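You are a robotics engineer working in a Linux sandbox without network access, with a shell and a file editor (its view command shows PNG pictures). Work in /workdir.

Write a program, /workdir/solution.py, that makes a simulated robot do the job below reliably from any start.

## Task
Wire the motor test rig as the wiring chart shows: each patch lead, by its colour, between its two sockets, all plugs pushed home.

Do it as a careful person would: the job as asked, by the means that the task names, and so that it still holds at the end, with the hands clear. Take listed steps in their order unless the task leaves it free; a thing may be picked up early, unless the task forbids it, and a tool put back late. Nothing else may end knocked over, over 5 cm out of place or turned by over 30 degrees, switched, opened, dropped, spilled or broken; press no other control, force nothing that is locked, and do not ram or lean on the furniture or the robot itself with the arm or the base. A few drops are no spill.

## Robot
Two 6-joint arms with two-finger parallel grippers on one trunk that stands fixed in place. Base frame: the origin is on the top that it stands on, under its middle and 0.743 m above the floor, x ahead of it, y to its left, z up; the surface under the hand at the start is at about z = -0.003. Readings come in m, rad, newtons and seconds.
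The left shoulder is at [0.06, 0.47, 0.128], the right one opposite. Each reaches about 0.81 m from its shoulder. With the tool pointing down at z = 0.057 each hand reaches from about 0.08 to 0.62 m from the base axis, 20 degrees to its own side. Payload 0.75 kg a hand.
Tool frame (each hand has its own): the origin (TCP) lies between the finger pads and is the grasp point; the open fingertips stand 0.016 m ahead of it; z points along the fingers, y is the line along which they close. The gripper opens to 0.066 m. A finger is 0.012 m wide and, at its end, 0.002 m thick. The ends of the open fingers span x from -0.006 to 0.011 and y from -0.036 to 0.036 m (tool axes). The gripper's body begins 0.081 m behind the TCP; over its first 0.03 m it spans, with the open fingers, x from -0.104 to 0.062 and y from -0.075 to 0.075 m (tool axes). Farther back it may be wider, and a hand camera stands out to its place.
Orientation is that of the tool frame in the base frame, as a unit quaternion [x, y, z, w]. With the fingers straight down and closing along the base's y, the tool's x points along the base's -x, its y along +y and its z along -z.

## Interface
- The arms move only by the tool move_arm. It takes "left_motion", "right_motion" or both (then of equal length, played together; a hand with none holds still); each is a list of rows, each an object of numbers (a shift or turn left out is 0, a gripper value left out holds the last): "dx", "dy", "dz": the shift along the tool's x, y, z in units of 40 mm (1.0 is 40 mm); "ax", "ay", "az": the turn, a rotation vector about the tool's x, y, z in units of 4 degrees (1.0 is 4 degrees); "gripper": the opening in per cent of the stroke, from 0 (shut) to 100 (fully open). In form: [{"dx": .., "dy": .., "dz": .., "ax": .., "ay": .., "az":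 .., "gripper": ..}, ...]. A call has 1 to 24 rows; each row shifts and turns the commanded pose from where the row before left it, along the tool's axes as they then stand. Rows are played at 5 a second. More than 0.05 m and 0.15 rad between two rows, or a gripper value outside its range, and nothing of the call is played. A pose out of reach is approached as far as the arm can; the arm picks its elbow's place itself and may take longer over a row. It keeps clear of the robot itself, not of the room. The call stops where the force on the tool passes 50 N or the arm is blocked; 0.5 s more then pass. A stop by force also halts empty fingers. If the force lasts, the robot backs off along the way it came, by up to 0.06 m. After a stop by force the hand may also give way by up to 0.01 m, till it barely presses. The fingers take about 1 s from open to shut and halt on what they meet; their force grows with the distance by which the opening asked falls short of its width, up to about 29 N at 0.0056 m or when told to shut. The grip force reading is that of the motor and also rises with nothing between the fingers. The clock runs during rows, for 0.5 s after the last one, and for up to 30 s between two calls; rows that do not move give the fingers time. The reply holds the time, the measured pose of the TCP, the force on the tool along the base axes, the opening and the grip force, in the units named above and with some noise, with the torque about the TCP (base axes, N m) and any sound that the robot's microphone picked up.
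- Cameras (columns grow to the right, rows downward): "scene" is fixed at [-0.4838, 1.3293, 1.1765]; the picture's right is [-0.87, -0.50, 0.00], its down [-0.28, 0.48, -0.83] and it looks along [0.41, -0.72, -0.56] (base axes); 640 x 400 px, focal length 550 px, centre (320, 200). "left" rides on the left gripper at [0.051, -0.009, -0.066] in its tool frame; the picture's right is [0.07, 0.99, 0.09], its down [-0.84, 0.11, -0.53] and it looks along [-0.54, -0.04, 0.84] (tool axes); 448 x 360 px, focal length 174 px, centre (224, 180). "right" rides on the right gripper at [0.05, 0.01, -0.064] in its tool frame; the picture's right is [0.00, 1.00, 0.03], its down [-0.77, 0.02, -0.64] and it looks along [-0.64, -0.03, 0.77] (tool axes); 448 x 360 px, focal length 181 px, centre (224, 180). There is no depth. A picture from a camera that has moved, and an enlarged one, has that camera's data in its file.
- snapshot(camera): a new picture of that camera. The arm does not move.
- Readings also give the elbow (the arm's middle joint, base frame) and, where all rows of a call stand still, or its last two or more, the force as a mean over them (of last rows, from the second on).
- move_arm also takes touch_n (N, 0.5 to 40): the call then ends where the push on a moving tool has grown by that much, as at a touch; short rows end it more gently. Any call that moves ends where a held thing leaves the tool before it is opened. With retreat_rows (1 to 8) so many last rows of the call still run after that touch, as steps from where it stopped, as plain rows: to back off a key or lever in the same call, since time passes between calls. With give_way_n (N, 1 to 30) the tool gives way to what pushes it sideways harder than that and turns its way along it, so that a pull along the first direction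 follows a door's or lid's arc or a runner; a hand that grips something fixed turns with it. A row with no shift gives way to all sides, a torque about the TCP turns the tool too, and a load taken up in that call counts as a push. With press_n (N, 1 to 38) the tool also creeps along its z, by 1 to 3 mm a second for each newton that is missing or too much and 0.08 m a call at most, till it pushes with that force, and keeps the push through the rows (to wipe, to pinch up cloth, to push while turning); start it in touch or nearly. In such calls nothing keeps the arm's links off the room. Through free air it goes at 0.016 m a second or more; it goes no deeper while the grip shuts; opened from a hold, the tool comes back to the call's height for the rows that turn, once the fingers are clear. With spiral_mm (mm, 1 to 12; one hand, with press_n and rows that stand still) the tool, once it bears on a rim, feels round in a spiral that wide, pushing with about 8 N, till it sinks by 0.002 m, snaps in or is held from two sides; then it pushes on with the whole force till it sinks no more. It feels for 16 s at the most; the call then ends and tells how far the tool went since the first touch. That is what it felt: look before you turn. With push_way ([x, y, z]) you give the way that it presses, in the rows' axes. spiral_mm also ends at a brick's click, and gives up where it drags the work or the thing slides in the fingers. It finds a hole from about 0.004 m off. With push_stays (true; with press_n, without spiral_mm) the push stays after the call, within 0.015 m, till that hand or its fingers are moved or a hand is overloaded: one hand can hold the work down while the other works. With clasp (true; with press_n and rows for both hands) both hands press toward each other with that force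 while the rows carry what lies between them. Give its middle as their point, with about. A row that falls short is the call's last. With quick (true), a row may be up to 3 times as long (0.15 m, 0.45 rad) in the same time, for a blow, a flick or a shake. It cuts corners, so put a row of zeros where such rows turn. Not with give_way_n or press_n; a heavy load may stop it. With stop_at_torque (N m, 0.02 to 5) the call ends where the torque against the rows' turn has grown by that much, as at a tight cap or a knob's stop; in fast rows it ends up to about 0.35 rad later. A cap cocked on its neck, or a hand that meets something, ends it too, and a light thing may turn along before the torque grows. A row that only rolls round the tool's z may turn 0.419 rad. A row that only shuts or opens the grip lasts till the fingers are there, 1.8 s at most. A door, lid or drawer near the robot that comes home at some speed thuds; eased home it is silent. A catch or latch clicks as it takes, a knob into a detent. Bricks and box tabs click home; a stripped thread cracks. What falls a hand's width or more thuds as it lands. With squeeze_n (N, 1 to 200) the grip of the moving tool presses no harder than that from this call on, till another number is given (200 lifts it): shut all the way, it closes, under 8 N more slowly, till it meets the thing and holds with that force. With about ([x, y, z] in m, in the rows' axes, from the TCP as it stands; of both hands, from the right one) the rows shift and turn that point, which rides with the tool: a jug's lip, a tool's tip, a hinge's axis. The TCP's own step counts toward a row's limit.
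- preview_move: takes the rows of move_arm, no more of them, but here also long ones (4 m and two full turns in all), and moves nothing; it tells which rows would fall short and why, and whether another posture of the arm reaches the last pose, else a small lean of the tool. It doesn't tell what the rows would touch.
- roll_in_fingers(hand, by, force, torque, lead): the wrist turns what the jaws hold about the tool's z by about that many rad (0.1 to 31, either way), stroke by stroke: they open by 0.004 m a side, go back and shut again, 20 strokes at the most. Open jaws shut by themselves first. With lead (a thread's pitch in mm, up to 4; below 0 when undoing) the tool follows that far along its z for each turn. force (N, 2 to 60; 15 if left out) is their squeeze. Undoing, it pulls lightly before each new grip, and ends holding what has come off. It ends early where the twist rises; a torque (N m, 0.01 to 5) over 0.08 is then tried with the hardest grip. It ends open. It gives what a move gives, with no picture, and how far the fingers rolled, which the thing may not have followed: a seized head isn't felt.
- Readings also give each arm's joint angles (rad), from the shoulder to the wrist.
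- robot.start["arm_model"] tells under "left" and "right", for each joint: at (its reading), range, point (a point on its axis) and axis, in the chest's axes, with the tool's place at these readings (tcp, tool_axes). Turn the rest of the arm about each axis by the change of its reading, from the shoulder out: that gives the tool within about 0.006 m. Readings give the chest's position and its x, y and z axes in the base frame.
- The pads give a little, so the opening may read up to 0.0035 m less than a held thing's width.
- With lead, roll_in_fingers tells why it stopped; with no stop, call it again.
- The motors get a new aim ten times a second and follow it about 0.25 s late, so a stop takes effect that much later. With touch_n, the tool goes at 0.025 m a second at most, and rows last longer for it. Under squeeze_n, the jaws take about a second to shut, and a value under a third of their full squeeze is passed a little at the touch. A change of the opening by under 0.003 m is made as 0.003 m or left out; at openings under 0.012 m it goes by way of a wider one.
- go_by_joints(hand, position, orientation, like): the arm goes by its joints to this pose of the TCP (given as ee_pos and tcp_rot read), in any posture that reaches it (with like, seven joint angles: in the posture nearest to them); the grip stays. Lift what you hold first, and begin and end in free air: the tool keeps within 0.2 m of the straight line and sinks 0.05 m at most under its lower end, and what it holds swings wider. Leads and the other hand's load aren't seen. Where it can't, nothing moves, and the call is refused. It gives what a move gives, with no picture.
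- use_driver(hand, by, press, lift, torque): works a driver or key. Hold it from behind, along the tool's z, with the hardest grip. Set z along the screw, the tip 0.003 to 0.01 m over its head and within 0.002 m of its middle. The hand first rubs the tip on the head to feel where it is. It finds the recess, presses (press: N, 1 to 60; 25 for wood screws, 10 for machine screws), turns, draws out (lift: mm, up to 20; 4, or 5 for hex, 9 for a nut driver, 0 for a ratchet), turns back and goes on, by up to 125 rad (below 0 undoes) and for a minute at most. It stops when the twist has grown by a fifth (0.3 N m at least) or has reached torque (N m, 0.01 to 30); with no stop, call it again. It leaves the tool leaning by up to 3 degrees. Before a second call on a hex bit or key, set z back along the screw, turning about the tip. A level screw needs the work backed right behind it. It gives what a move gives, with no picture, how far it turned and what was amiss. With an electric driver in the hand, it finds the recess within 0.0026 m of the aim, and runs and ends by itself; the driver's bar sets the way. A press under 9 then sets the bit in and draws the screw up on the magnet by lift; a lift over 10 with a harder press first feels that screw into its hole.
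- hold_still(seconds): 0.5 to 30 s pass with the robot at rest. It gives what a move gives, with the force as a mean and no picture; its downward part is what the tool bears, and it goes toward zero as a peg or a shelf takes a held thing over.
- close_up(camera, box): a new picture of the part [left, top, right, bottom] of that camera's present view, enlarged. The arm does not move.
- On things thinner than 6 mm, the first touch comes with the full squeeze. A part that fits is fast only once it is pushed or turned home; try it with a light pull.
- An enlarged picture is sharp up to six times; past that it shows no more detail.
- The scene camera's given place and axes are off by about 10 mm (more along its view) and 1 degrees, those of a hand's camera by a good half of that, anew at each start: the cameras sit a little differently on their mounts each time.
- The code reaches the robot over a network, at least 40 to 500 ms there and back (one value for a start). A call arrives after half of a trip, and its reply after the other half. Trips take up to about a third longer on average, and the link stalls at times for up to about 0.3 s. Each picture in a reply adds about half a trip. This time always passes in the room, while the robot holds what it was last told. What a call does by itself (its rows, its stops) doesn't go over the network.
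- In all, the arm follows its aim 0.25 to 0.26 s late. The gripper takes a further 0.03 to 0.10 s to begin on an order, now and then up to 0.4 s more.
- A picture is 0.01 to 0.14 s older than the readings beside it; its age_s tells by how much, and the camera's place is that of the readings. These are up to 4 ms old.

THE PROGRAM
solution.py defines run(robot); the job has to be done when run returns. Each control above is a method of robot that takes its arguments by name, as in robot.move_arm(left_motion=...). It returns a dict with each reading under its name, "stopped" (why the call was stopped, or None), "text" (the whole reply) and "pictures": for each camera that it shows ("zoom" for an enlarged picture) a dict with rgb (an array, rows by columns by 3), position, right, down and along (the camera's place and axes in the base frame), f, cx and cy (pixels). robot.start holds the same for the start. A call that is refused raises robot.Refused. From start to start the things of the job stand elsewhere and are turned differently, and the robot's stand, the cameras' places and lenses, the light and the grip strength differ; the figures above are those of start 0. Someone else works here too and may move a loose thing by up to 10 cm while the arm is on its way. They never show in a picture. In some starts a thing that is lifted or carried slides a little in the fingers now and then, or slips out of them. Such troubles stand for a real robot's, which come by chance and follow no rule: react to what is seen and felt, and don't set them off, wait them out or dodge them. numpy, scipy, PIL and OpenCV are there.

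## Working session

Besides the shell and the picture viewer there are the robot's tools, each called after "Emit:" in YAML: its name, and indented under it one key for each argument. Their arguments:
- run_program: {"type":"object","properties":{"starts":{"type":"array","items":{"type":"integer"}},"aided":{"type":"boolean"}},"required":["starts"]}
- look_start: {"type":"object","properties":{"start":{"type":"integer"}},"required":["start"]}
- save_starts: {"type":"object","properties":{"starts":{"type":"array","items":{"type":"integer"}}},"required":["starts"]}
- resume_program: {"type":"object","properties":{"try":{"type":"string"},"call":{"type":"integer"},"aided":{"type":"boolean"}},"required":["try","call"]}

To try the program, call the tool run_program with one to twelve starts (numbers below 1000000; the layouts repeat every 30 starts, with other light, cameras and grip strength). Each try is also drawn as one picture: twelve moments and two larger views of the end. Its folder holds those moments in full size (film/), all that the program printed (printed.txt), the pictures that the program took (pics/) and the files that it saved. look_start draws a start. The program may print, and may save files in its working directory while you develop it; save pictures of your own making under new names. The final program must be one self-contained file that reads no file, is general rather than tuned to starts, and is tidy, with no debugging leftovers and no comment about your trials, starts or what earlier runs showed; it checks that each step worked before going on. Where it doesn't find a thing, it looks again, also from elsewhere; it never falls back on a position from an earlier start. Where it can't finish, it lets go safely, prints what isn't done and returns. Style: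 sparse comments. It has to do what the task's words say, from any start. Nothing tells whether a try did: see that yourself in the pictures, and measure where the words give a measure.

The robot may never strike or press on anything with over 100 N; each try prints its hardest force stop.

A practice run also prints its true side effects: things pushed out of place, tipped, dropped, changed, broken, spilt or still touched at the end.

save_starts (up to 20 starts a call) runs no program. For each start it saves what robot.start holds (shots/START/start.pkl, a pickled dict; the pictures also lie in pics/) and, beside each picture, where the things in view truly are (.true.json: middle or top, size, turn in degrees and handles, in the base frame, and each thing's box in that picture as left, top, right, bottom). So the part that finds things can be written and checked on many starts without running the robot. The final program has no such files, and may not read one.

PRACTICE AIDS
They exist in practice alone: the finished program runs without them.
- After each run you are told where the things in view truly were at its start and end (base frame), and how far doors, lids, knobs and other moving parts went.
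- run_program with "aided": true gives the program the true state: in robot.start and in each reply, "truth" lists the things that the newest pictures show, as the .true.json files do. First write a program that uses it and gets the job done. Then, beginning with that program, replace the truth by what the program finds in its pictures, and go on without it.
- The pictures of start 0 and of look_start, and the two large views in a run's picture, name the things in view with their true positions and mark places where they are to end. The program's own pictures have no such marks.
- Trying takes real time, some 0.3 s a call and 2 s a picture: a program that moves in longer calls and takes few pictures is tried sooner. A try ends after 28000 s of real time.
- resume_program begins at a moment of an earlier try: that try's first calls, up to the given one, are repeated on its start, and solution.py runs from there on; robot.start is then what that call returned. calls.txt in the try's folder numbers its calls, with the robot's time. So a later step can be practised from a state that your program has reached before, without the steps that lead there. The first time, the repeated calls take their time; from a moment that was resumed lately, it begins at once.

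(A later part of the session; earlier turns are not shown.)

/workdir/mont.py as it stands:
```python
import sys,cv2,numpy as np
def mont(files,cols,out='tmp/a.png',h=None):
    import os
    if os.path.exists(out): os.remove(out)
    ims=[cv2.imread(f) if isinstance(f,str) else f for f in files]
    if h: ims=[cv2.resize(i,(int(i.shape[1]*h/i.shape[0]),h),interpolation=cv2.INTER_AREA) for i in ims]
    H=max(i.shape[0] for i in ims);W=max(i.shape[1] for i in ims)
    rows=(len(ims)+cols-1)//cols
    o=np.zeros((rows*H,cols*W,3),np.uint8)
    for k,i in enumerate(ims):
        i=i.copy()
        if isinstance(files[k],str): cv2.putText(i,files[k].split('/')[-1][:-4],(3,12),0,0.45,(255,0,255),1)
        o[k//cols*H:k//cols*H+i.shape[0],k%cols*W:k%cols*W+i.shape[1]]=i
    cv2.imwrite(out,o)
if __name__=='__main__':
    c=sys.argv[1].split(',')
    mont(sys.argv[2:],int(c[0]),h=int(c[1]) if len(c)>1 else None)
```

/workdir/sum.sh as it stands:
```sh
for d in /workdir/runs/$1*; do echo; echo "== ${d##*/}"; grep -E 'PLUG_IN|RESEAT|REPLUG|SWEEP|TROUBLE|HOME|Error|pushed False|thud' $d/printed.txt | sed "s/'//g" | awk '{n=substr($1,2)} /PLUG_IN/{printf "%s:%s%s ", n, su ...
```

Emit:
run_program:
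  starts: [32,33,34,39,42,46,30,36,37,38,44,45]
  aided: true

```text
start 32: the program ran to its end; ended at 1754 s after 1057 calls; force stops 0; side effects: none; picture: runs/050_start32/film.png
truly, at the start (base frame, m): red patch lead middle [0.434, -0.348, 0.001]; red banana plug middle [0.371, -0.27, 0.005], turned 24.0 degrees; red banana plug middle [0.421, -0.244, 0.005], turned 22.0 degrees; yellow patch lead middle [0.28, 0.274, 0.001]; yellow banana plug middle [0.259, 0.234, 0.005], turned 21.0 degrees; yellow banana plug middle [0.244, 0.154, 0.005], turned -30.0 degrees; green patch lead middle [0.54, -0.258, 0.003]; green banana plug middle [0.452, -0.192, 0.005], turned 56.0 degrees; green banana plug middle [0.471, -0.221, 0.005], turned 74.0 degrees; white patch lead middle [0.49, 0.295, 0.001]; white banana plug middle [0.435, 0.243, 0.005], turned -25.0 degrees; white banana plug middle [0.496, 0.166, 0.005], turned 1.0 degrees; blue patch lead middle [0.354, 0.296, 0.001]; blue banana plug middle [0.388, 0.186, 0.005], turned 36.0 degrees; blue banana plug middle [0.387, 0.228, 0.005], turned 4.0 degrees; black patch lead middle [0.298, -0.303, 0.001]
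truly, at the end (base frame, m): red patch lead middle [0.305, -0.014, 0.084]; red banana plug middle [0.277, 0.004, 0.059], turned -136.0 degrees; red banana plug middle [0.379, 0.007, 0.059], turned 81.0 degrees; yellow patch lead middle [0.373, 0.03, 0.085]; yellow banana plug middle [0.38, -0.04, 0.059], turned 147.0 degrees; yellow banana plug middle [0.375, 0.104, 0.059], turned 67.0 degrees; green patch lead middle [0.316, 0.055, 0.084]; green banana plug middle [0.377, 0.056, 0.059], turned -118.0 degrees; green banana plug middle [0.274, 0.1, 0.059], turned -139.0 degrees; white patch lead middle [0.296, -0.035, 0.072]; white banana plug middle [0.275, 0.053, 0.059], turned 106.0 degrees; white banana plug middle [0.28, -0.093, 0.059], turned 84.0 degrees; blue patch lead middle [0.352, -0.145, 0.082]; blue banana plug middle [0.382, -0.089, 0.059], turned -29.0 degrees; blue banana plug middle [0.282, -0.14, 0.059], turned -4.0 degrees; black patch lead middle [0.32, -0.107, 0.092]

start 33: the program ran to its end; ended at 1671 s after 937 calls; force stops 0; side effects: none; picture: runs/050_start33/film.png
truly, at the start (base frame, m): red patch lead middle [0.33, -0.356, 0.001]; red banana plug middle [0.311, -0.253, 0.005], turned 5.0 degrees; red banana plug middle [0.347, -0.267, 0.005], turned 10.0 degrees; yellow patch lead middle [0.136, 0.084, 0.001]; yellow banana plug middle [0.158, -0.006, 0.005], turned 33.0 degrees; yellow banana plug middle [0.208, 0.005, 0.005], turned 42.0 degrees; green patch lead middle [0.404, -0.348, 0.001]; green banana plug middle [0.369, -0.235, 0.005], turned 5.0 degrees; green banana plug middle [0.435, -0.286, 0.005], turned 33.0 degrees; white patch lead middle [0.409, 0.289, 0.001]; white banana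 plug middle [0.349, 0.209, 0.005], turned -48.0 degrees; white banana plug middle [0.398, 0.194, 0.005], turned -21.0 degrees; blue patch lead middle [0.254, 0.294, 0.001]; blue banana plug middle [0.298, 0.195, 0.005], turned 37.0 degrees; blue banana plug middle [0.283, 0.244, 0.006], turned -34.0 degrees; black patch lead middle [0.091, -0.222, 0.001]
truly, at the end (base frame, m): red patch lead middle [0.346, 0.012, 0.076]; red banana plug middle [0.378, 0.005, 0.058], turned 71.0 degrees; red banana plug middle [0.281, -0.001, 0.056], turned 95.0 degrees; yellow patch lead middle [0.397, 0.044, 0.107]; yellow banana plug middle [0.372, 0.097, 0.056], turned -80.0 degrees; yellow banana plug middle [0.381, -0.04, 0.056], turned -168.0 degrees; green patch lead middle [0.309, 0.065, 0.077]; green banana plug middle [0.375, 0.052, 0.056], turned 27.0 degrees; green banana plug middle [0.275, 0.09, 0.056], turned -174.0 degrees; white patch lead middle [0.263, -0.041, 0.069]; white banana plug middle [0.278, 0.045, 0.056], turned 24.0 degrees; white banana plug middle [0.287, -0.093, 0.056], turned 117.0 degrees; blue patch lead middle [0.308, -0.1, 0.076]; blue banana plug middle [0.384, -0.087, 0.056], turned -13.0 degrees; blue banana plug middle [0.29, -0.138, 0.056], turned 46.0 degrees; black patch lead middle [0.359, -0.115, 0.077]

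start 34: the program ran to its end; ended at 1922 s after 943 calls; force stops 0; side effects: none; picture: runs/050_start34/film.png
truly, at the start (base frame, m): red patch lead middle [0.307, -0.395, -0.003]; red banana plug middle [0.284, -0.303, 0.001], turned -14.0 degrees; red banana plug middle [0.363, -0.295, 0.001], turned -21.0 degrees; yellow patch lead middle [0.211, 0.208, -0.003]; yellow banana plug middle [0.122, 0.133, 0.001], turned -25.0 degrees; yellow banana plug middle [0.287, 0.108, 0.001], turned 28.0 degrees; green patch lead middle [0.428, -0.363, -0.003]; green banana plug middle [0.388, -0.284, 0.001], turned 0.0 degrees; green banana plug middle [0.442, -0.251, 0.001], turned 5.0 degrees; white patch lead middle [0.397, 0.223, -0.003]; white banana plug middle [0.426, 0.127, 0.001], turned 29.0 degrees; white banana plug middle [0.462, 0.147, 0.001], turned 29.0 degrees; blue patch lead middle [0.316, 0.212, -0.003]; blue banana plug middle [0.314, 0.122, 0.001], turned 21.0 degrees; blue banana plug middle [0.369, 0.115, 0.001], turned 24.0 degrees; black patch lead middle [0.051, -0.269, -0.003]
truly, at the end (base frame, m): red patch lead middle [0.26, -0.07, 0.088]; red banana plug middle [0.32, -0.057, 0.054], turned -17.0 degrees; red banana plug middle [0.219, -0.061, 0.054], turned 106.0 degrees; yellow patch lead middle [0.295, -0.055, 0.072]; yellow banana plug middle [0.317, 0.038, 0.055], turned -7.0 degrees; yellow banana plug middle [0.322, -0.104, 0.054], turned 60.0 degrees; green patch lead middle [0.237, -0.008, 0.081]; green banana plug middle [0.215, 0.034, 0.054], turned 145.0 degrees; green banana plug middle [0.318, -0.008, 0.054], turned 175.0 degrees; white patch lead middle [0.249, -0.082, 0.075]; white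 banana plug middle [0.217, -0.012, 0.054], turned 3.0 degrees; white banana plug middle [0.223, -0.157, 0.054], turned -33.0 degrees; blue patch lead middle [0.279, -0.168, 0.08]; blue banana plug middle [0.324, -0.153, 0.054], turned -63.0 degrees; blue banana plug middle [0.225, -0.204, 0.054], turned -7.0 degrees; black patch lead middle [0.281, -0.123, 0.102]

start 39: the program ran to its end; ended at 1748 s after 1025 calls; force stops 0; side effects: none; picture: runs/050_start39/film.png
truly, at the start (base frame, m): red patch lead middle [0.268, -0.336, 0.002]; red banana plug middle [0.237, -0.216, 0.005], turned 10.0 degrees; red banana plug middle [0.292, -0.274, 0.005], turned 9.0 degrees; yellow patch lead middle [0.201, 0.285, 0.002]; yellow banana plug middle [0.134, 0.198, 0.005], turned -32.0 degrees; yellow banana plug middle [0.185, 0.202, 0.005], turned -34.0 degrees; green patch lead middle [0.44, -0.32, 0.002]; green banana plug middle [0.356, -0.274, 0.005], turned 61.0 degrees; green banana plug middle [0.396, -0.228, 0.005], turned 32.0 degrees; white patch lead middle [0.357, 0.241, 0.002]; white banana plug middle [0.308, 0.125, 0.005], turned -39.0 degrees; white banana plug middle [0.43, 0.198, 0.005], turned 14.0 degrees; blue patch lead middle [0.333, 0.273, 0.003]; blue banana plug middle [0.26, 0.213, 0.005], turned -46.0 degrees; blue banana plug middle [0.272, 0.196, 0.005], turned -44.0 degrees; black patch lead middle [0.101, -0.247, 0.002]
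truly, at the end (base frame, m): red patch lead middle [0.199, -0.007, 0.097]; red banana plug middle [0.282, -0.014, 0.055], turned -121.0 degrees; red banana plug middle [0.189, -0.008, 0.055], turned 127.0 degrees; yellow patch lead middle [0.255, 0.01, 0.079]; yellow banana plug middle [0.28, -0.057, 0.055], turned -106.0 degrees; yellow banana plug middle [0.287, 0.075, 0.055], turned 146.0 degrees; green patch lead middle [0.252, 0.081, 0.08]; green banana plug middle [0.284, 0.032, 0.055], turned -62.0 degrees; green banana plug middle [0.193, 0.08, 0.055], turned 66.0 degrees; white patch lead middle [0.153, -0.031, 0.069]; white banana plug middle [0.184, -0.097, 0.055], turned 3.0 degrees; white banana plug middle [0.191, 0.037, 0.055], turned -169.0 degrees; blue patch lead middle [0.216, -0.12, 0.071]; blue banana plug middle [0.277, -0.102, 0.055], turned -28.0 degrees; blue banana plug middle [0.182, -0.14, 0.055], turned 76.0 degrees; black patch lead middle [0.233, -0.083, 0.085]

start 42: the program ran to its end; ended at 1738 s after 995 calls; force stops 0; side effects: none; picture: runs/050_start42/film.png
truly, at the start (base frame, m): red patch lead middle [0.353, -0.41, 0.001]; red banana plug middle [0.329, -0.303, 0.005], turned 0.0 degrees; red banana plug middle [0.414, -0.329, 0.005], turned -12.0 degrees; yellow patch lead middle [0.23, 0.067, 0.001]; yellow banana plug middle [0.158, -0.002, 0.005], turned -34.0 degrees; yellow banana plug middle [0.193, -0.026, 0.005], turned -34.0 degrees; green patch lead middle [0.473, -0.454, 0.002]; green banana plug middle [0.463, -0.365, 0.005], turned 20.0 degrees; green banana plug middle [0.489, -0.358, 0.005], turned -7.0 degrees; white patch lead middle [0.461, 0.174, 0.001]; white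 banana plug middle [0.47, 0.069, 0.005], turned 41.0 degrees; white banana plug middle [0.501, 0.106, 0.005], turned -18.0 degrees; blue patch lead middle [0.335, 0.192, 0.001]; blue banana plug middle [0.324, 0.117, 0.005], turned 36.0 degrees; blue banana plug middle [0.35, 0.084, 0.005], turned -4.0 degrees; black patch lead middle [0.173, -0.3, 0.001]
truly, at the end (base frame, m): red patch lead middle [0.341, -0.136, 0.125]; red banana plug middle [0.29, -0.102, 0.057], turned -143.0 degrees; red banana plug middle [0.389, -0.102, 0.057], turned 116.0 degrees; yellow patch lead middle [0.368, -0.056, 0.078]; yellow banana plug middle [0.388, -0.008, 0.057], turned 92.0 degrees; yellow banana plug middle [0.389, -0.147, 0.057], turned 146.0 degrees; green patch lead middle [0.357, 0.005, 0.118]; green banana plug middle [0.289, -0.009, 0.057], turned 133.0 degrees; green banana plug middle [0.388, -0.054, 0.057], turned 177.0 degrees; white patch lead middle [0.322, -0.12, 0.083]; white banana plug middle [0.291, -0.196, 0.057], turned -84.0 degrees; white banana plug middle [0.29, -0.055, 0.057], turned 47.0 degrees; blue patch lead middle [0.317, -0.18, 0.086]; blue banana plug middle [0.292, -0.241, 0.057], turned -13.0 degrees; blue banana plug middle [0.39, -0.195, 0.057], turned 105.0 degrees; black patch lead middle [0.333, -0.191, 0.146]

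start 46: the program ran to its end; ended at 1851 s after 1022 calls; force stops 0; side effects: none; picture: runs/050_start46/film.png
truly, at the start (base frame, m): red patch lead middle [0.277, -0.42, -0.001]; red banana plug middle [0.322, -0.302, 0.001], turned -27.0 degrees; red banana plug middle [0.344, -0.404, 0.002], turned -49.0 degrees; yellow patch lead middle [0.113, 0.067, -0.002]; yellow banana plug middle [0.116, -0.012, 0.001], turned 47.0 degrees; yellow banana plug middle [0.148, -0.031, 0.001], turned 6.0 degrees; green patch lead middle [0.439, -0.348, -0.002]; green banana plug middle [0.395, -0.27, 0.001], turned 20.0 degrees; green banana plug middle [0.409, -0.253, 0.001], turned 25.0 degrees; white patch lead middle [0.395, 0.152, -0.002]; white banana plug middle [0.415, 0.064, 0.001], turned 38.0 degrees; white banana plug middle [0.44, 0.067, 0.001], turned 16.0 degrees; blue patch lead middle [0.316, 0.162, -0.002]; blue banana plug middle [0.273, 0.067, 0.001], turned -12.0 degrees; blue banana plug middle [0.319, 0.074, 0.001], turned -21.0 degrees; black patch lead middle [0.205, -0.351, -0.001]
truly, at the end (base frame, m): red patch lead middle [0.27, -0.11, 0.084]; red banana plug middle [0.311, -0.096, 0.048], turned -130.0 degrees; red banana plug middle [0.222, -0.095, 0.048], turned 135.0 degrees; yellow patch lead middle [0.273, -0.08, 0.08]; yellow banana plug middle [0.311, -0.012, 0.048], turned 56.0 degrees; yellow banana plug middle [0.31, -0.137, 0.048], turned 100.0 degrees; green patch lead middle [0.262, 0.014, 0.096]; green banana plug middle [0.223, -0.011, 0.048], turned 129.0 degrees; green banana plug middle [0.311, -0.053, 0.048], turned -154.0 degrees; white patch lead middle [0.24, -0.096, 0.074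]; white banana plug middle [0.222, -0.052, 0.048], turned 74.0 degrees; white banana plug middle [0.221, -0.179, 0.048], turned -163.0 degrees; blue patch lead middle [0.287, -0.237, 0.068]; blue banana plug middle [0.31, -0.18, 0.048], turned -159.0 degrees; blue banana plug middle [0.221, -0.22, 0.048], turned -62.0 degrees; black patch lead middle [0.274, -0.198, 0.072]

start 30: the program ran to its end; ended at 1824 s after 1061 calls; force stops 0; side effects: none; picture: runs/050_start30/film.png
truly, at the start (base frame, m): red patch lead middle [0.25, -0.325, -0.001]; red banana plug middle [0.25, -0.237, 0.002], turned -43.0 degrees; red banana plug middle [0.296, -0.236, 0.002], turned -7.0 degrees; yellow patch lead middle [0.112, 0.177, -0.001]; yellow banana plug middle [0.03, 0.11, 0.002], turned -38.0 degrees; yellow banana plug middle [0.142, 0.072, 0.002], turned 7.0 degrees; green patch lead middle [0.415, -0.348, -0.001]; green banana plug middle [0.338, -0.338, 0.002], turned 49.0 degrees; green banana plug middle [0.383, -0.225, 0.002], turned 14.0 degrees; white patch lead middle [0.393, 0.231, -0.001]; white banana plug middle [0.311, 0.186, 0.002], turned -38.0 degrees; white banana plug middle [0.368, 0.124, 0.002], turned -21.0 degrees; blue patch lead middle [0.234, 0.227, -0.001]; blue banana plug middle [0.192, 0.156, 0.002], turned -51.0 degrees; blue banana plug middle [0.212, 0.13, 0.002], turned -18.0 degrees; black patch lead middle [0.223, -0.339, 0.002]
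truly, at the end (base frame, m): red patch lead middle [0.275, -0.021, 0.072]; red banana plug middle [0.302, -0.042, 0.049], turned -131.0 degrees; red banana plug middle [0.215, -0.034, 0.049], turned 128.0 degrees; yellow patch lead middle [0.278, -0.021, 0.068]; yellow banana plug middle [0.309, 0.041, 0.049], turned -180.0 degrees; yellow banana plug middle [0.298, -0.082, 0.049], turned 75.0 degrees; green patch lead middle [0.238, 0.007, 0.087]; green banana plug middle [0.222, 0.049, 0.049], turned -42.0 degrees; green banana plug middle [0.306, 0.0, 0.049], turned -164.0 degrees; white patch lead middle [0.246, -0.055, 0.08]; white banana plug middle [0.218, 0.008, 0.049], turned -96.0 degrees; white banana plug middle [0.207, -0.117, 0.049], turned -43.0 degrees; blue patch lead middle [0.267, -0.161, 0.074]; blue banana plug middle [0.204, -0.157, 0.049], turned -138.0 degrees; blue banana plug middle [0.295, -0.125, 0.049], turned -148.0 degrees; black patch lead middle [0.225, -0.139, 0.09]

start 36: the program ran to its end; ended at 1791 s after 1065 calls; force stops 0; side effects: none; picture: runs/050_start36/film.png
truly, at the start (base frame, m): red patch lead middle [0.376, -0.342, -0.004]; red banana plug middle [0.362, -0.23, -0.003], turned 18.0 degrees; red banana plug middle [0.388, -0.299, -0.003], turned 54.0 degrees; yellow patch lead middle [0.195, 0.245, -0.006]; yellow banana plug middle [0.122, 0.16, -0.003], turned -31.0 degrees; yellow banana plug middle [0.235, 0.148, -0.003], turned 3.0 degrees; green patch lead middle [0.452, -0.284, -0.006]; green banana plug middle [0.48, -0.192, -0.003], turned -54.0 degrees; green banana plug middle [0.536, -0.225, -0.003], turned -35.0 degrees; white patch lead middle [0.467, 0.294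, -0.006]; white banana plug middle [0.425, 0.244, -0.003], turned -15.0 degrees; white banana plug middle [0.446, 0.177, -0.003], turned -32.0 degrees; blue patch lead middle [0.361, 0.313, -0.006]; blue banana plug middle [0.288, 0.26, -0.003], turned -27.0 degrees; blue banana plug middle [0.335, 0.204, -0.003], turned -36.0 degrees; black patch lead middle [0.184, -0.196, -0.006]
truly, at the end (base frame, m): red patch lead middle [0.341, -0.003, 0.124]; red banana plug middle [0.391, 0.021, 0.046], turned 24.0 degrees; red banana plug middle [0.3, 0.021, 0.046], turned -153.0 degrees; yellow patch lead middle [0.354, 0.045, 0.069]; yellow banana plug middle [0.391, 0.107, 0.046], turned 65.0 degrees; yellow banana plug middle [0.391, -0.022, 0.046], turned -43.0 degrees; green patch lead middle [0.336, 0.099, 0.066]; green banana plug middle [0.3, 0.107, 0.046], turned -176.0 degrees; green banana plug middle [0.391, 0.065, 0.046], turned -17.0 degrees; white patch lead middle [0.303, -0.015, 0.07]; white banana plug middle [0.3, 0.065, 0.046], turned 65.0 degrees; white banana plug middle [0.3, -0.066, 0.046], turned -168.0 degrees; blue patch lead middle [0.359, -0.123, 0.09]; blue banana plug middle [0.3, -0.108, 0.046], turned -50.0 degrees; blue banana plug middle [0.391, -0.066, 0.046], turned -171.0 degrees; black patch lead middle [0.346, -0.036, 0.087]

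start 37: the program ran to its end; ended at 1909 s after 1130 calls; force stops 0; side effects: none; picture: runs/050_start37/film.png
truly, at the start (base frame, m): red patch lead middle [0.369, -0.311, 0.001]; red banana plug middle [0.344, -0.215, 0.004], turned 9.0 degrees; red banana plug middle [0.4, -0.215, 0.004], turned -14.0 degrees; yellow patch lead middle [0.314, 0.22, 0.001]; yellow banana plug middle [0.233, 0.165, 0.004], turned -55.0 degrees; yellow banana plug middle [0.269, 0.132, 0.004], turned -19.0 degrees; green patch lead middle [0.469, -0.348, 0.001]; green banana plug middle [0.473, -0.235, 0.004], turned -28.0 degrees; green banana plug middle [0.536, -0.293, 0.004], turned 2.0 degrees; white patch lead middle [0.456, 0.272, 0.001]; white banana plug middle [0.455, 0.168, 0.004], turned 12.0 degrees; white banana plug middle [0.484, 0.185, 0.004], turned -4.0 degrees; blue patch lead middle [0.347, 0.263, 0.002]; blue banana plug middle [0.322, 0.177, 0.004], turned 5.0 degrees; blue banana plug middle [0.368, 0.157, 0.004], turned 5.0 degrees; black patch lead middle [0.22, -0.346, 0.001]
truly, at the end (base frame, m): red patch lead middle [0.319, -0.033, 0.082]; red banana plug middle [0.359, -0.019, 0.055], turned -109.0 degrees; red banana plug middle [0.264, -0.016, 0.055], turned 133.0 degrees; yellow patch lead middle [0.334, -0.016, 0.078]; yellow banana plug middle [0.362, 0.072, 0.055], turned 12.0 degrees; yellow banana plug middle [0.358, -0.063, 0.055], turned 77.0 degrees; green patch lead middle [0.318, 0.039, 0.07]; green banana plug middle [0.361, 0.028, 0.055], turned -66.0 degrees; green banana plug middle [0.266, 0.075, 0.055], turned 178.0 degrees; white patch lead middle [0.228, -0.033, 0.08]; white banana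 plug middle [0.261, -0.106, 0.055], turned -107.0 degrees; white banana plug middle [0.265, 0.031, 0.055], turned 72.0 degrees; blue patch lead middle [0.306, -0.124, 0.089]; blue banana plug middle [0.259, -0.151, 0.055], turned 4.0 degrees; blue banana plug middle [0.356, -0.109, 0.055], turned -71.0 degrees; black patch lead middle [0.287, -0.142, 0.114]

start 38: the program ran to its end; ended at 1606 s after 942 calls; force stops 0; side effects: none; picture: runs/050_start38/film.png
truly, at the start (base frame, m): red patch lead middle [0.359, -0.414, 0.001]; red banana plug middle [0.327, -0.331, 0.004], turned -15.0 degrees; red banana plug middle [0.39, -0.31, 0.004], turned -1.0 degrees; yellow patch lead middle [0.344, 0.268, 0.0]; yellow banana plug middle [0.271, 0.202, 0.004], turned -36.0 degrees; yellow banana plug middle [0.305, 0.177, 0.004], turned -36.0 degrees; green patch lead middle [0.519, -0.314, 0.004]; green banana plug middle [0.46, -0.221, 0.004], turned 28.0 degrees; green banana plug middle [0.458, -0.292, 0.004], turned 88.0 degrees; white patch lead middle [0.456, 0.233, 0.0]; white banana plug middle [0.47, 0.119, 0.004], turned 11.0 degrees; white banana plug middle [0.489, 0.167, 0.004], turned 14.0 degrees; blue patch lead middle [0.409, 0.256, 0.002]; blue banana plug middle [0.394, 0.166, 0.004], turned 8.0 degrees; blue banana plug middle [0.415, 0.155, 0.004], turned -2.0 degrees; black patch lead middle [0.255, -0.383, 0.0]
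truly, at the end (base frame, m): red patch lead middle [0.282, -0.007, 0.101]; red banana plug middle [0.348, -0.045, 0.054], turned -168.0 degrees; red banana plug middle [0.254, -0.046, 0.054], turned 132.0 degrees; yellow patch lead middle [0.385, -0.026, 0.124]; yellow banana plug middle [0.348, 0.044, 0.054], turned -58.0 degrees; yellow banana plug middle [0.349, -0.089, 0.054], turned 90.0 degrees; green patch lead middle [0.283, 0.03, 0.127]; green banana plug middle [0.348, 0.0, 0.054], turned 66.0 degrees; green banana plug middle [0.253, 0.043, 0.054], turned -168.0 degrees; white patch lead middle [0.224, -0.062, 0.085]; white banana plug middle [0.255, -0.136, 0.054], turned -126.0 degrees; white banana plug middle [0.254, 0.0, 0.054], turned 92.0 degrees; blue patch lead middle [0.319, -0.178, 0.071]; blue banana plug middle [0.255, -0.179, 0.054], turned -38.0 degrees; blue banana plug middle [0.349, -0.135, 0.054], turned -110.0 degrees; black patch lead middle [0.291, -0.119, 0.13]

start 44: the program ran to its end; ended at 1658 s after 969 calls; force stops 0; side effects: none; picture: runs/050_start44/film.png
truly, at the start (base frame, m): red patch lead middle [0.39, -0.358, 0.001]; red banana plug middle [0.312, -0.318, 0.001], turned 23.0 degrees; red banana plug middle [0.387, -0.239, 0.001], turned 6.0 degrees; yellow patch lead middle [0.262, 0.241, -0.002]; yellow banana plug middle [0.262, 0.129, 0.001], turned -4.0 degrees; yellow banana plug middle [0.324, 0.179, 0.001], turned 20.0 degrees; green patch lead middle [0.421, -0.372, -0.002]; green banana plug middle [0.419, -0.277, 0.001], turned -7.0 degrees; green banana plug middle [0.458, -0.285, 0.001], turned -29.0 degrees; white patch lead middle [0.487, 0.272, -0.002];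 white banana plug middle [0.441, 0.172, 0.001], turned -16.0 degrees; white banana plug middle [0.515, 0.187, 0.001], turned -13.0 degrees; blue patch lead middle [0.395, 0.258, -0.002]; blue banana plug middle [0.375, 0.172, 0.001], turned -6.0 degrees; blue banana plug middle [0.396, 0.155, 0.001], turned -5.0 degrees; black patch lead middle [0.273, -0.312, -0.002]
truly, at the end (base frame, m): red patch lead middle [0.318, -0.034, 0.067]; red banana plug middle [0.27, -0.001, 0.049], turned 97.0 degrees; red banana plug middle [0.358, -0.016, 0.049], turned 19.0 degrees; yellow patch lead middle [0.395, -0.003, 0.097]; yellow banana plug middle [0.373, 0.066, 0.049], turned 4.0 degrees; yellow banana plug middle [0.351, -0.057, 0.049], turned 130.0 degrees; green patch lead middle [0.328, 0.034, 0.073]; green banana plug middle [0.366, 0.026, 0.049], turned -51.0 degrees; green banana plug middle [0.286, 0.082, 0.049], turned -30.0 degrees; white patch lead middle [0.276, -0.034, 0.059]; white banana plug middle [0.278, 0.042, 0.049], turned 37.0 degrees; white banana plug middle [0.256, -0.083, 0.049], turned 82.0 degrees; blue patch lead middle [0.301, -0.145, 0.07]; blue banana plug middle [0.248, -0.124, 0.049], turned -13.0 degrees; blue banana plug middle [0.343, -0.099, 0.049], turned 155.0 degrees; black patch lead middle [0.275, -0.117, 0.083]

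start 45: the program ran to its end; ended at 1949 s after 1036 calls; force stops 0; side effects: none; picture: runs/050_start45/film.png
truly, at the start (base frame, m): red patch lead middle [0.299, -0.31, 0.0]; red banana plug middle [0.376, -0.236, 0.003], turned -75.0 degrees; red banana plug middle [0.392, -0.306, 0.003], turned -63.0 degrees; yellow patch lead middle [0.24, 0.255, 0.0]; yellow banana plug middle [0.192, 0.147, 0.003], turned -3.0 degrees; yellow banana plug middle [0.303, 0.182, 0.003], turned 0.0 degrees; green patch lead middle [0.535, -0.327, 0.0]; green banana plug middle [0.439, -0.364, 0.003], turned 91.0 degrees; green banana plug middle [0.45, -0.256, 0.003], turned 70.0 degrees; white patch lead middle [0.414, 0.246, 0.0]; white banana plug middle [0.332, 0.165, 0.003], turned -12.0 degrees; white banana plug middle [0.418, 0.165, 0.003], turned -28.0 degrees; blue patch lead middle [0.343, 0.235, 0.0]; blue banana plug middle [0.348, 0.137, 0.003], turned 5.0 degrees; blue banana plug middle [0.391, 0.151, 0.003], turned 26.0 degrees; black patch lead middle [0.109, -0.207, 0.0]
truly, at the end (base frame, m): red patch lead middle [0.356, -0.046, 0.065]; red banana plug middle [0.387, -0.053, 0.05], turned -88.0 degrees; red banana plug middle [0.299, -0.067, 0.05], turned 137.0 degrees; yellow patch lead middle [0.427, -0.043, 0.08]; yellow banana plug middle [0.374, 0.031, 0.05], turned 115.0 degrees; yellow banana plug middle [0.394, -0.094, 0.05], turned 67.0 degrees; green patch lead middle [0.347, 0.024, 0.108]; green banana plug middle [0.381, -0.01, 0.05], turned -20.0 degrees; green banana plug middle [0.286, 0.017, 0.05], turned 144.0 degrees; white patch lead middle [0.27, -0.086, 0.084]; white banana plug middle [0.313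, -0.15, 0.05], turned 39.0 degrees; white banana plug middle [0.292, -0.024, 0.05], turned 9.0 degrees; blue patch lead middle [0.373, -0.151, 0.068]; blue banana plug middle [0.319, -0.191, 0.05], turned 164.0 degrees; blue banana plug middle [0.401, -0.136, 0.05], turned 155.0 degrees; black patch lead middle [0.378, -0.142, 0.069]
```

```bash
cd /workdir && sh sum.sh 050 | cut -c1-260; python3 mont.py 4,250 runs/050_*/*top4.jpg
```

```text
== 050_start30
81:yel0 
 150: the right arm was stopped: stopped in row 2 (right hand): the force on the tool changed by as much as was ask 
 154: the right arm was stopped: stopped in row 2 (right hand): the force on the tool changed by as much as was ask 162:yel3 
 180: the left hand missed the plug [pick, take_hold] 187:yel3 
 205: the left hand missed the plug [pick, take_hold] 212:yel3 276:whi7 
 295: the right arm doesnt reach there [meet, line] 359:whi10 425:gre6 492:gre1 544:blu11 604:blu4 665:bla9 
 734: the left arm was stopped: stopped in row 3 (left hand): the force on the tool changed by as much as was asked 742:bla5 814:red8 881:red2 1000:RESEAT5 nosnap 
[1056 1818s] HOME 12 {0, 1, 2, 3, 4, 6, 
== 050_start32
64:yel0 137:yel3 
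 200: the right arm was stopped: stopped in row 9 (right hand): the force on the tool changed by as much as was ask 207:whi7 
 278: the right arm was stopped: stopped in row 9 (right hand): the force on the tool changed by as much as was ask 286:whi10 369:RESEAT10 nosnap 409:REPLUG10 sw sw sw 484:gre6 556:gre1 613:blu11 679:blu4 744:bla9 807:bla5 869:red8 
 930: the left arm was stopped: stopped in row 6 (left hand): the force on the tool changed by as much as was asked 938:red2 sw 
 1012: the right arm was stopped: stopped in row 8 (right hand): the force on the tool changed by as much as was ask 
[1052 1748s] HOME 12 {0, 1, 2, 3, 4, 5, 
== 050_start33
72:yel0 135:yel3 
 198: the right arm was stopped: stopped in row 9 (right hand): the force on the tool changed by as much as was ask 206:whi7 
 282: the right arm was stopped: stopped in row 9 (right hand): the force on the tool changed by as much as was ask 290:whi10 356:gre6 419:gre1 
 475: the left arm was stopped: stopped in row 8 (left hand): the force on the tool changed by as much as was asked 484:blu11 556:blu4 620:bla9 
 682: the left arm was stopped: stopped in row 3 (left hand): the force on the tool changed by as much as was asked 691:bla5 759:red8 833:red2 
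[932 1663s] HOME 12 {0, 1, 2, 3, 4, 5, 6
== 050_start34
96:yel0 
 157: the right arm was stopped: stopped in row 8 (right hand): the force on the tool changed by as much as was ask 164:yel3 
 185: the plug isnt seen in the left hand [meet, measure] 
 187: the plug isnt seen in the left hand [meet, measure] 
 189: the plug isnt seen in the left hand [meet, measure] 
 194: the left arm fell short [grip, play] 202:yel3 262:whi7 324:whi10 380:gre6 449:gre1 503:blu11 574:blu4 636:bla9 
 697: the left arm was stopped: stopped in row 5 (left hand): the force on the tool changed by as much as was asked 705:bla5 769:red8 833:red2 
 896: the left arm was stopped: stopped in row 4 (left hand): the force on the tool changed by as much as was asked 
[938 1914s] HOME 12 {0, 1, 2, 3, 4, 5, 6
== 050_start36
72:yel0 142:yel3 
 202: the left arm was stopped: stopped in row 7 (left hand): the force on the tool changed by as much as was asked 209:whi7 
 276: the right arm was stopped: stopped in row 8 (right hand): the force on the tool changed by as much as was ask 
[280 497s]    ! None [heard: thud]283:whi10 
 309: the left arm was stopped: stopped in row 1 (left hand): the held thing left the tool; the commanded pose is n 316:whi10 
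 327: the left hand missed the plug [pick, take_hold] 
 331: the left arm was stopped: stopped in row 6 (left hand): the force on the tool changed by as much as was asked 339:whi10 408:gre6 468:gre1 508:gre1 568:blu11 638:blu4 
 653: no free way for the right arm [meet, travel] 705:bla9 783:bla5 850:red8 
 872: the plug isnt seen in the right hand [meet, measure] 
 874: the plug isnt seen in the right hand [meet, measure] 
 876: the plug isnt seen in the right hand [meet, measure] 887:red8 952:red2 
 1019: the right arm was stopped: stopped in row 7 (right hand): the force on the tool changed by as much as was ask 
[1060 1784s] HOME 12 {0, 1, 2, 3, 4, 5, 
== 050_start37
64:yel0 
 132: the left arm was stopped: stopped in row 10 (left hand): the force on the tool changed by as much as was aske 140:yel3 199:whi7 
 258: the right arm was stopped: stopped in row 10 (right hand): the force on the tool changed by as much as was as 266:whi10 
 284: too little of the plug is free for the other hand [plan_pass, rear_grip] 
 286: too little of the plug is free for the other hand [plan_pass, rear_grip] 
 288: too little of the plug is free for the other hand [plan_pass, rear_grip] 299:whi10 362:gre6 425:gre1 
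 477: no loose green plug was found [plug_in, find] 482:gre1 
 501: the left arm fell short [follow, play] 509:gre1 
 517: the left arm fell short [follow, play] 525:gre1 
 534: the left arm fell short [follow, play] 542:REPLUGfetch 599:gre1 
 659: the right arm was stopped: stopped in row 7 (right hand): the force on the tool changed by as much as was ask 666:blu11 734:blu4 805:bla9 
 892: the left arm was stopped: stopped in row 9 (left hand): the force on the tool changed by as much as was asked 900:bla5 964:red8 1026:red2 
[1125 1902s] HOME 12 {0, 1, 2, 3, 4, 5, 
== 050_start38
78:yel0 
 145: the right arm was stopped: stopped in row 6 (right hand): the force on the tool changed by as much as was ask 152:yel3 234:whi7 294:whi10 313:whi10 386:gre6 464:gre1 518:blu11 581:blu4 646:bla9 
 709: the left arm was stopped: stopped in row 6 (left hand): the force on the tool changed by as much as was asked 717:bla5 sw 778:red8 
 837: the left arm was stopped: stopped in row 9 (left hand): the force on the tool changed by as much as was asked 844:red2 
[937 1600s] HOME 12 {0, 1, 2, 3, 4, 5, 6
== 050_start39
96:yel0 
 167: the right arm was stopped: stopped in row 5 (right hand): the force on the tool changed by as much as was ask 
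 172: the right arm was stopped: stopped in row 1 (right hand): the force on the tool changed by as much as was ask 180:yel3 236:whi7 
 294: the right arm was stopped: stopped in row 5 (right hand): the force on the tool changed by as much as was ask 
 298: the right arm was stopped: stopped in row 2 (right hand): the force on the tool changed by as much as was ask 306:whi10 
 352: the plug isnt seen in the right hand [sight_plug, measure] 384:gre6 459:gre1 
 493: no loose green plug was found [plug_in, find] 498:gre1 
 582: the right arm was stopped: stopped in row 9 (right hand): the force on the tool changed by as much as was ask 590:blu11 sw 667:blu4 720:bla9 786:bla5 845:red8 905:red2 
 973: the left arm was stopped: stopped in row 8 (left hand): the force on the tool changed by as much as was asked 
[1020 1741s] HOME 12 {0, 1, 2, 3, 4, 5, 
== 050_start42
78:yel0 
 150: the right arm was stopped: stopped in row 3 (right hand): the force on the tool changed by as much as was ask 158:yel3 222:whi7 275:whi10 315:whi10 372:gre6 453:gre1 
 518: the right arm was stopped: stopped in row 9 (right hand): the force on the tool changed by as much as was ask 525:blu11 595:blu4 680:bla9 sw 754:bla5 823:red8 843:red8 905:red2 
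[990 1731s] HOME 12 {0, 1, 2, 3, 4, 5, 6
== 050_start44
87:yel0 160:yel3 223:whi10 299:whi7 363:gre6 441:gre1 
 514: the right arm was stopped: stopped in row 7 (right hand): the force on the tool changed by as much as was ask 521:blu11 591:blu4 655:bla9 717:bla5 776:red8 850:red2 
 922: the left arm was stopped: stopped in row 10 (left hand): the force on the tool changed by as much as was aske 
[964 1651s] HOME 12 {0, 1, 2, 3, 4, 5, 6
== 050_start45
76:yel0 
 135: the right arm was stopped: stopped in row 5 (right hand): the force on the tool changed by as much as was ask 142:yel3 218:whi7 282:whi10 341:gre6 
[408 770s]    ! None [heard: thud]410:gre1 479:blu11 
 522: the right arm fell short [settle, play] 537:blu11 600:blu4 
 631: the plug isnt where it was [pick, approach] 
 635: the left arm was stopped: stopped in row 9 (left hand): the force on the tool changed by as much as was asked 
 640: the left arm was stopped: stopped in row 4 (left hand): the force on the tool changed by as much as was asked 648:blu4 
 708: the right arm was stopped: stopped in row 8 (right hand): the force on the tool changed by as much as was ask 718:bla9 785:bla5 849:red8 
 909: the left arm was stopped: stopped in row 7 (left hand): the force on the tool changed by as much as was asked 918:red2 
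 987: the right arm was stopped: stopped in row 5 (right hand): the force on the tool changed by as much as was ask 
 991: the right arm was stopped: stopped in row 2 (right hand): the force on the tool changed by as much as was ask 
[1031 1942s] HOME 12 {0, 1, 2, 3, 4, 5, 
== 050_start46
89:yel0 
 163: the right arm was stopped: stopped in row 10 (right hand): the force on the tool changed by as much as was as 171:yel3 
 209: no loose yellow plug was found [plug_in, find] 214:yel3 282:whi7 348:whi10 sw sw 439:gre6 510:gre1 568:blu11 633:blu4 702:bla9 778:bla5 835:red8 
 906: the left arm was stopped: stopped in row 8 (left hand): the force on the tool changed by as much as was asked 914:red2 
[1017 1844s] HOME 12 {0, 1, 2, 3, 4, 5, 
```

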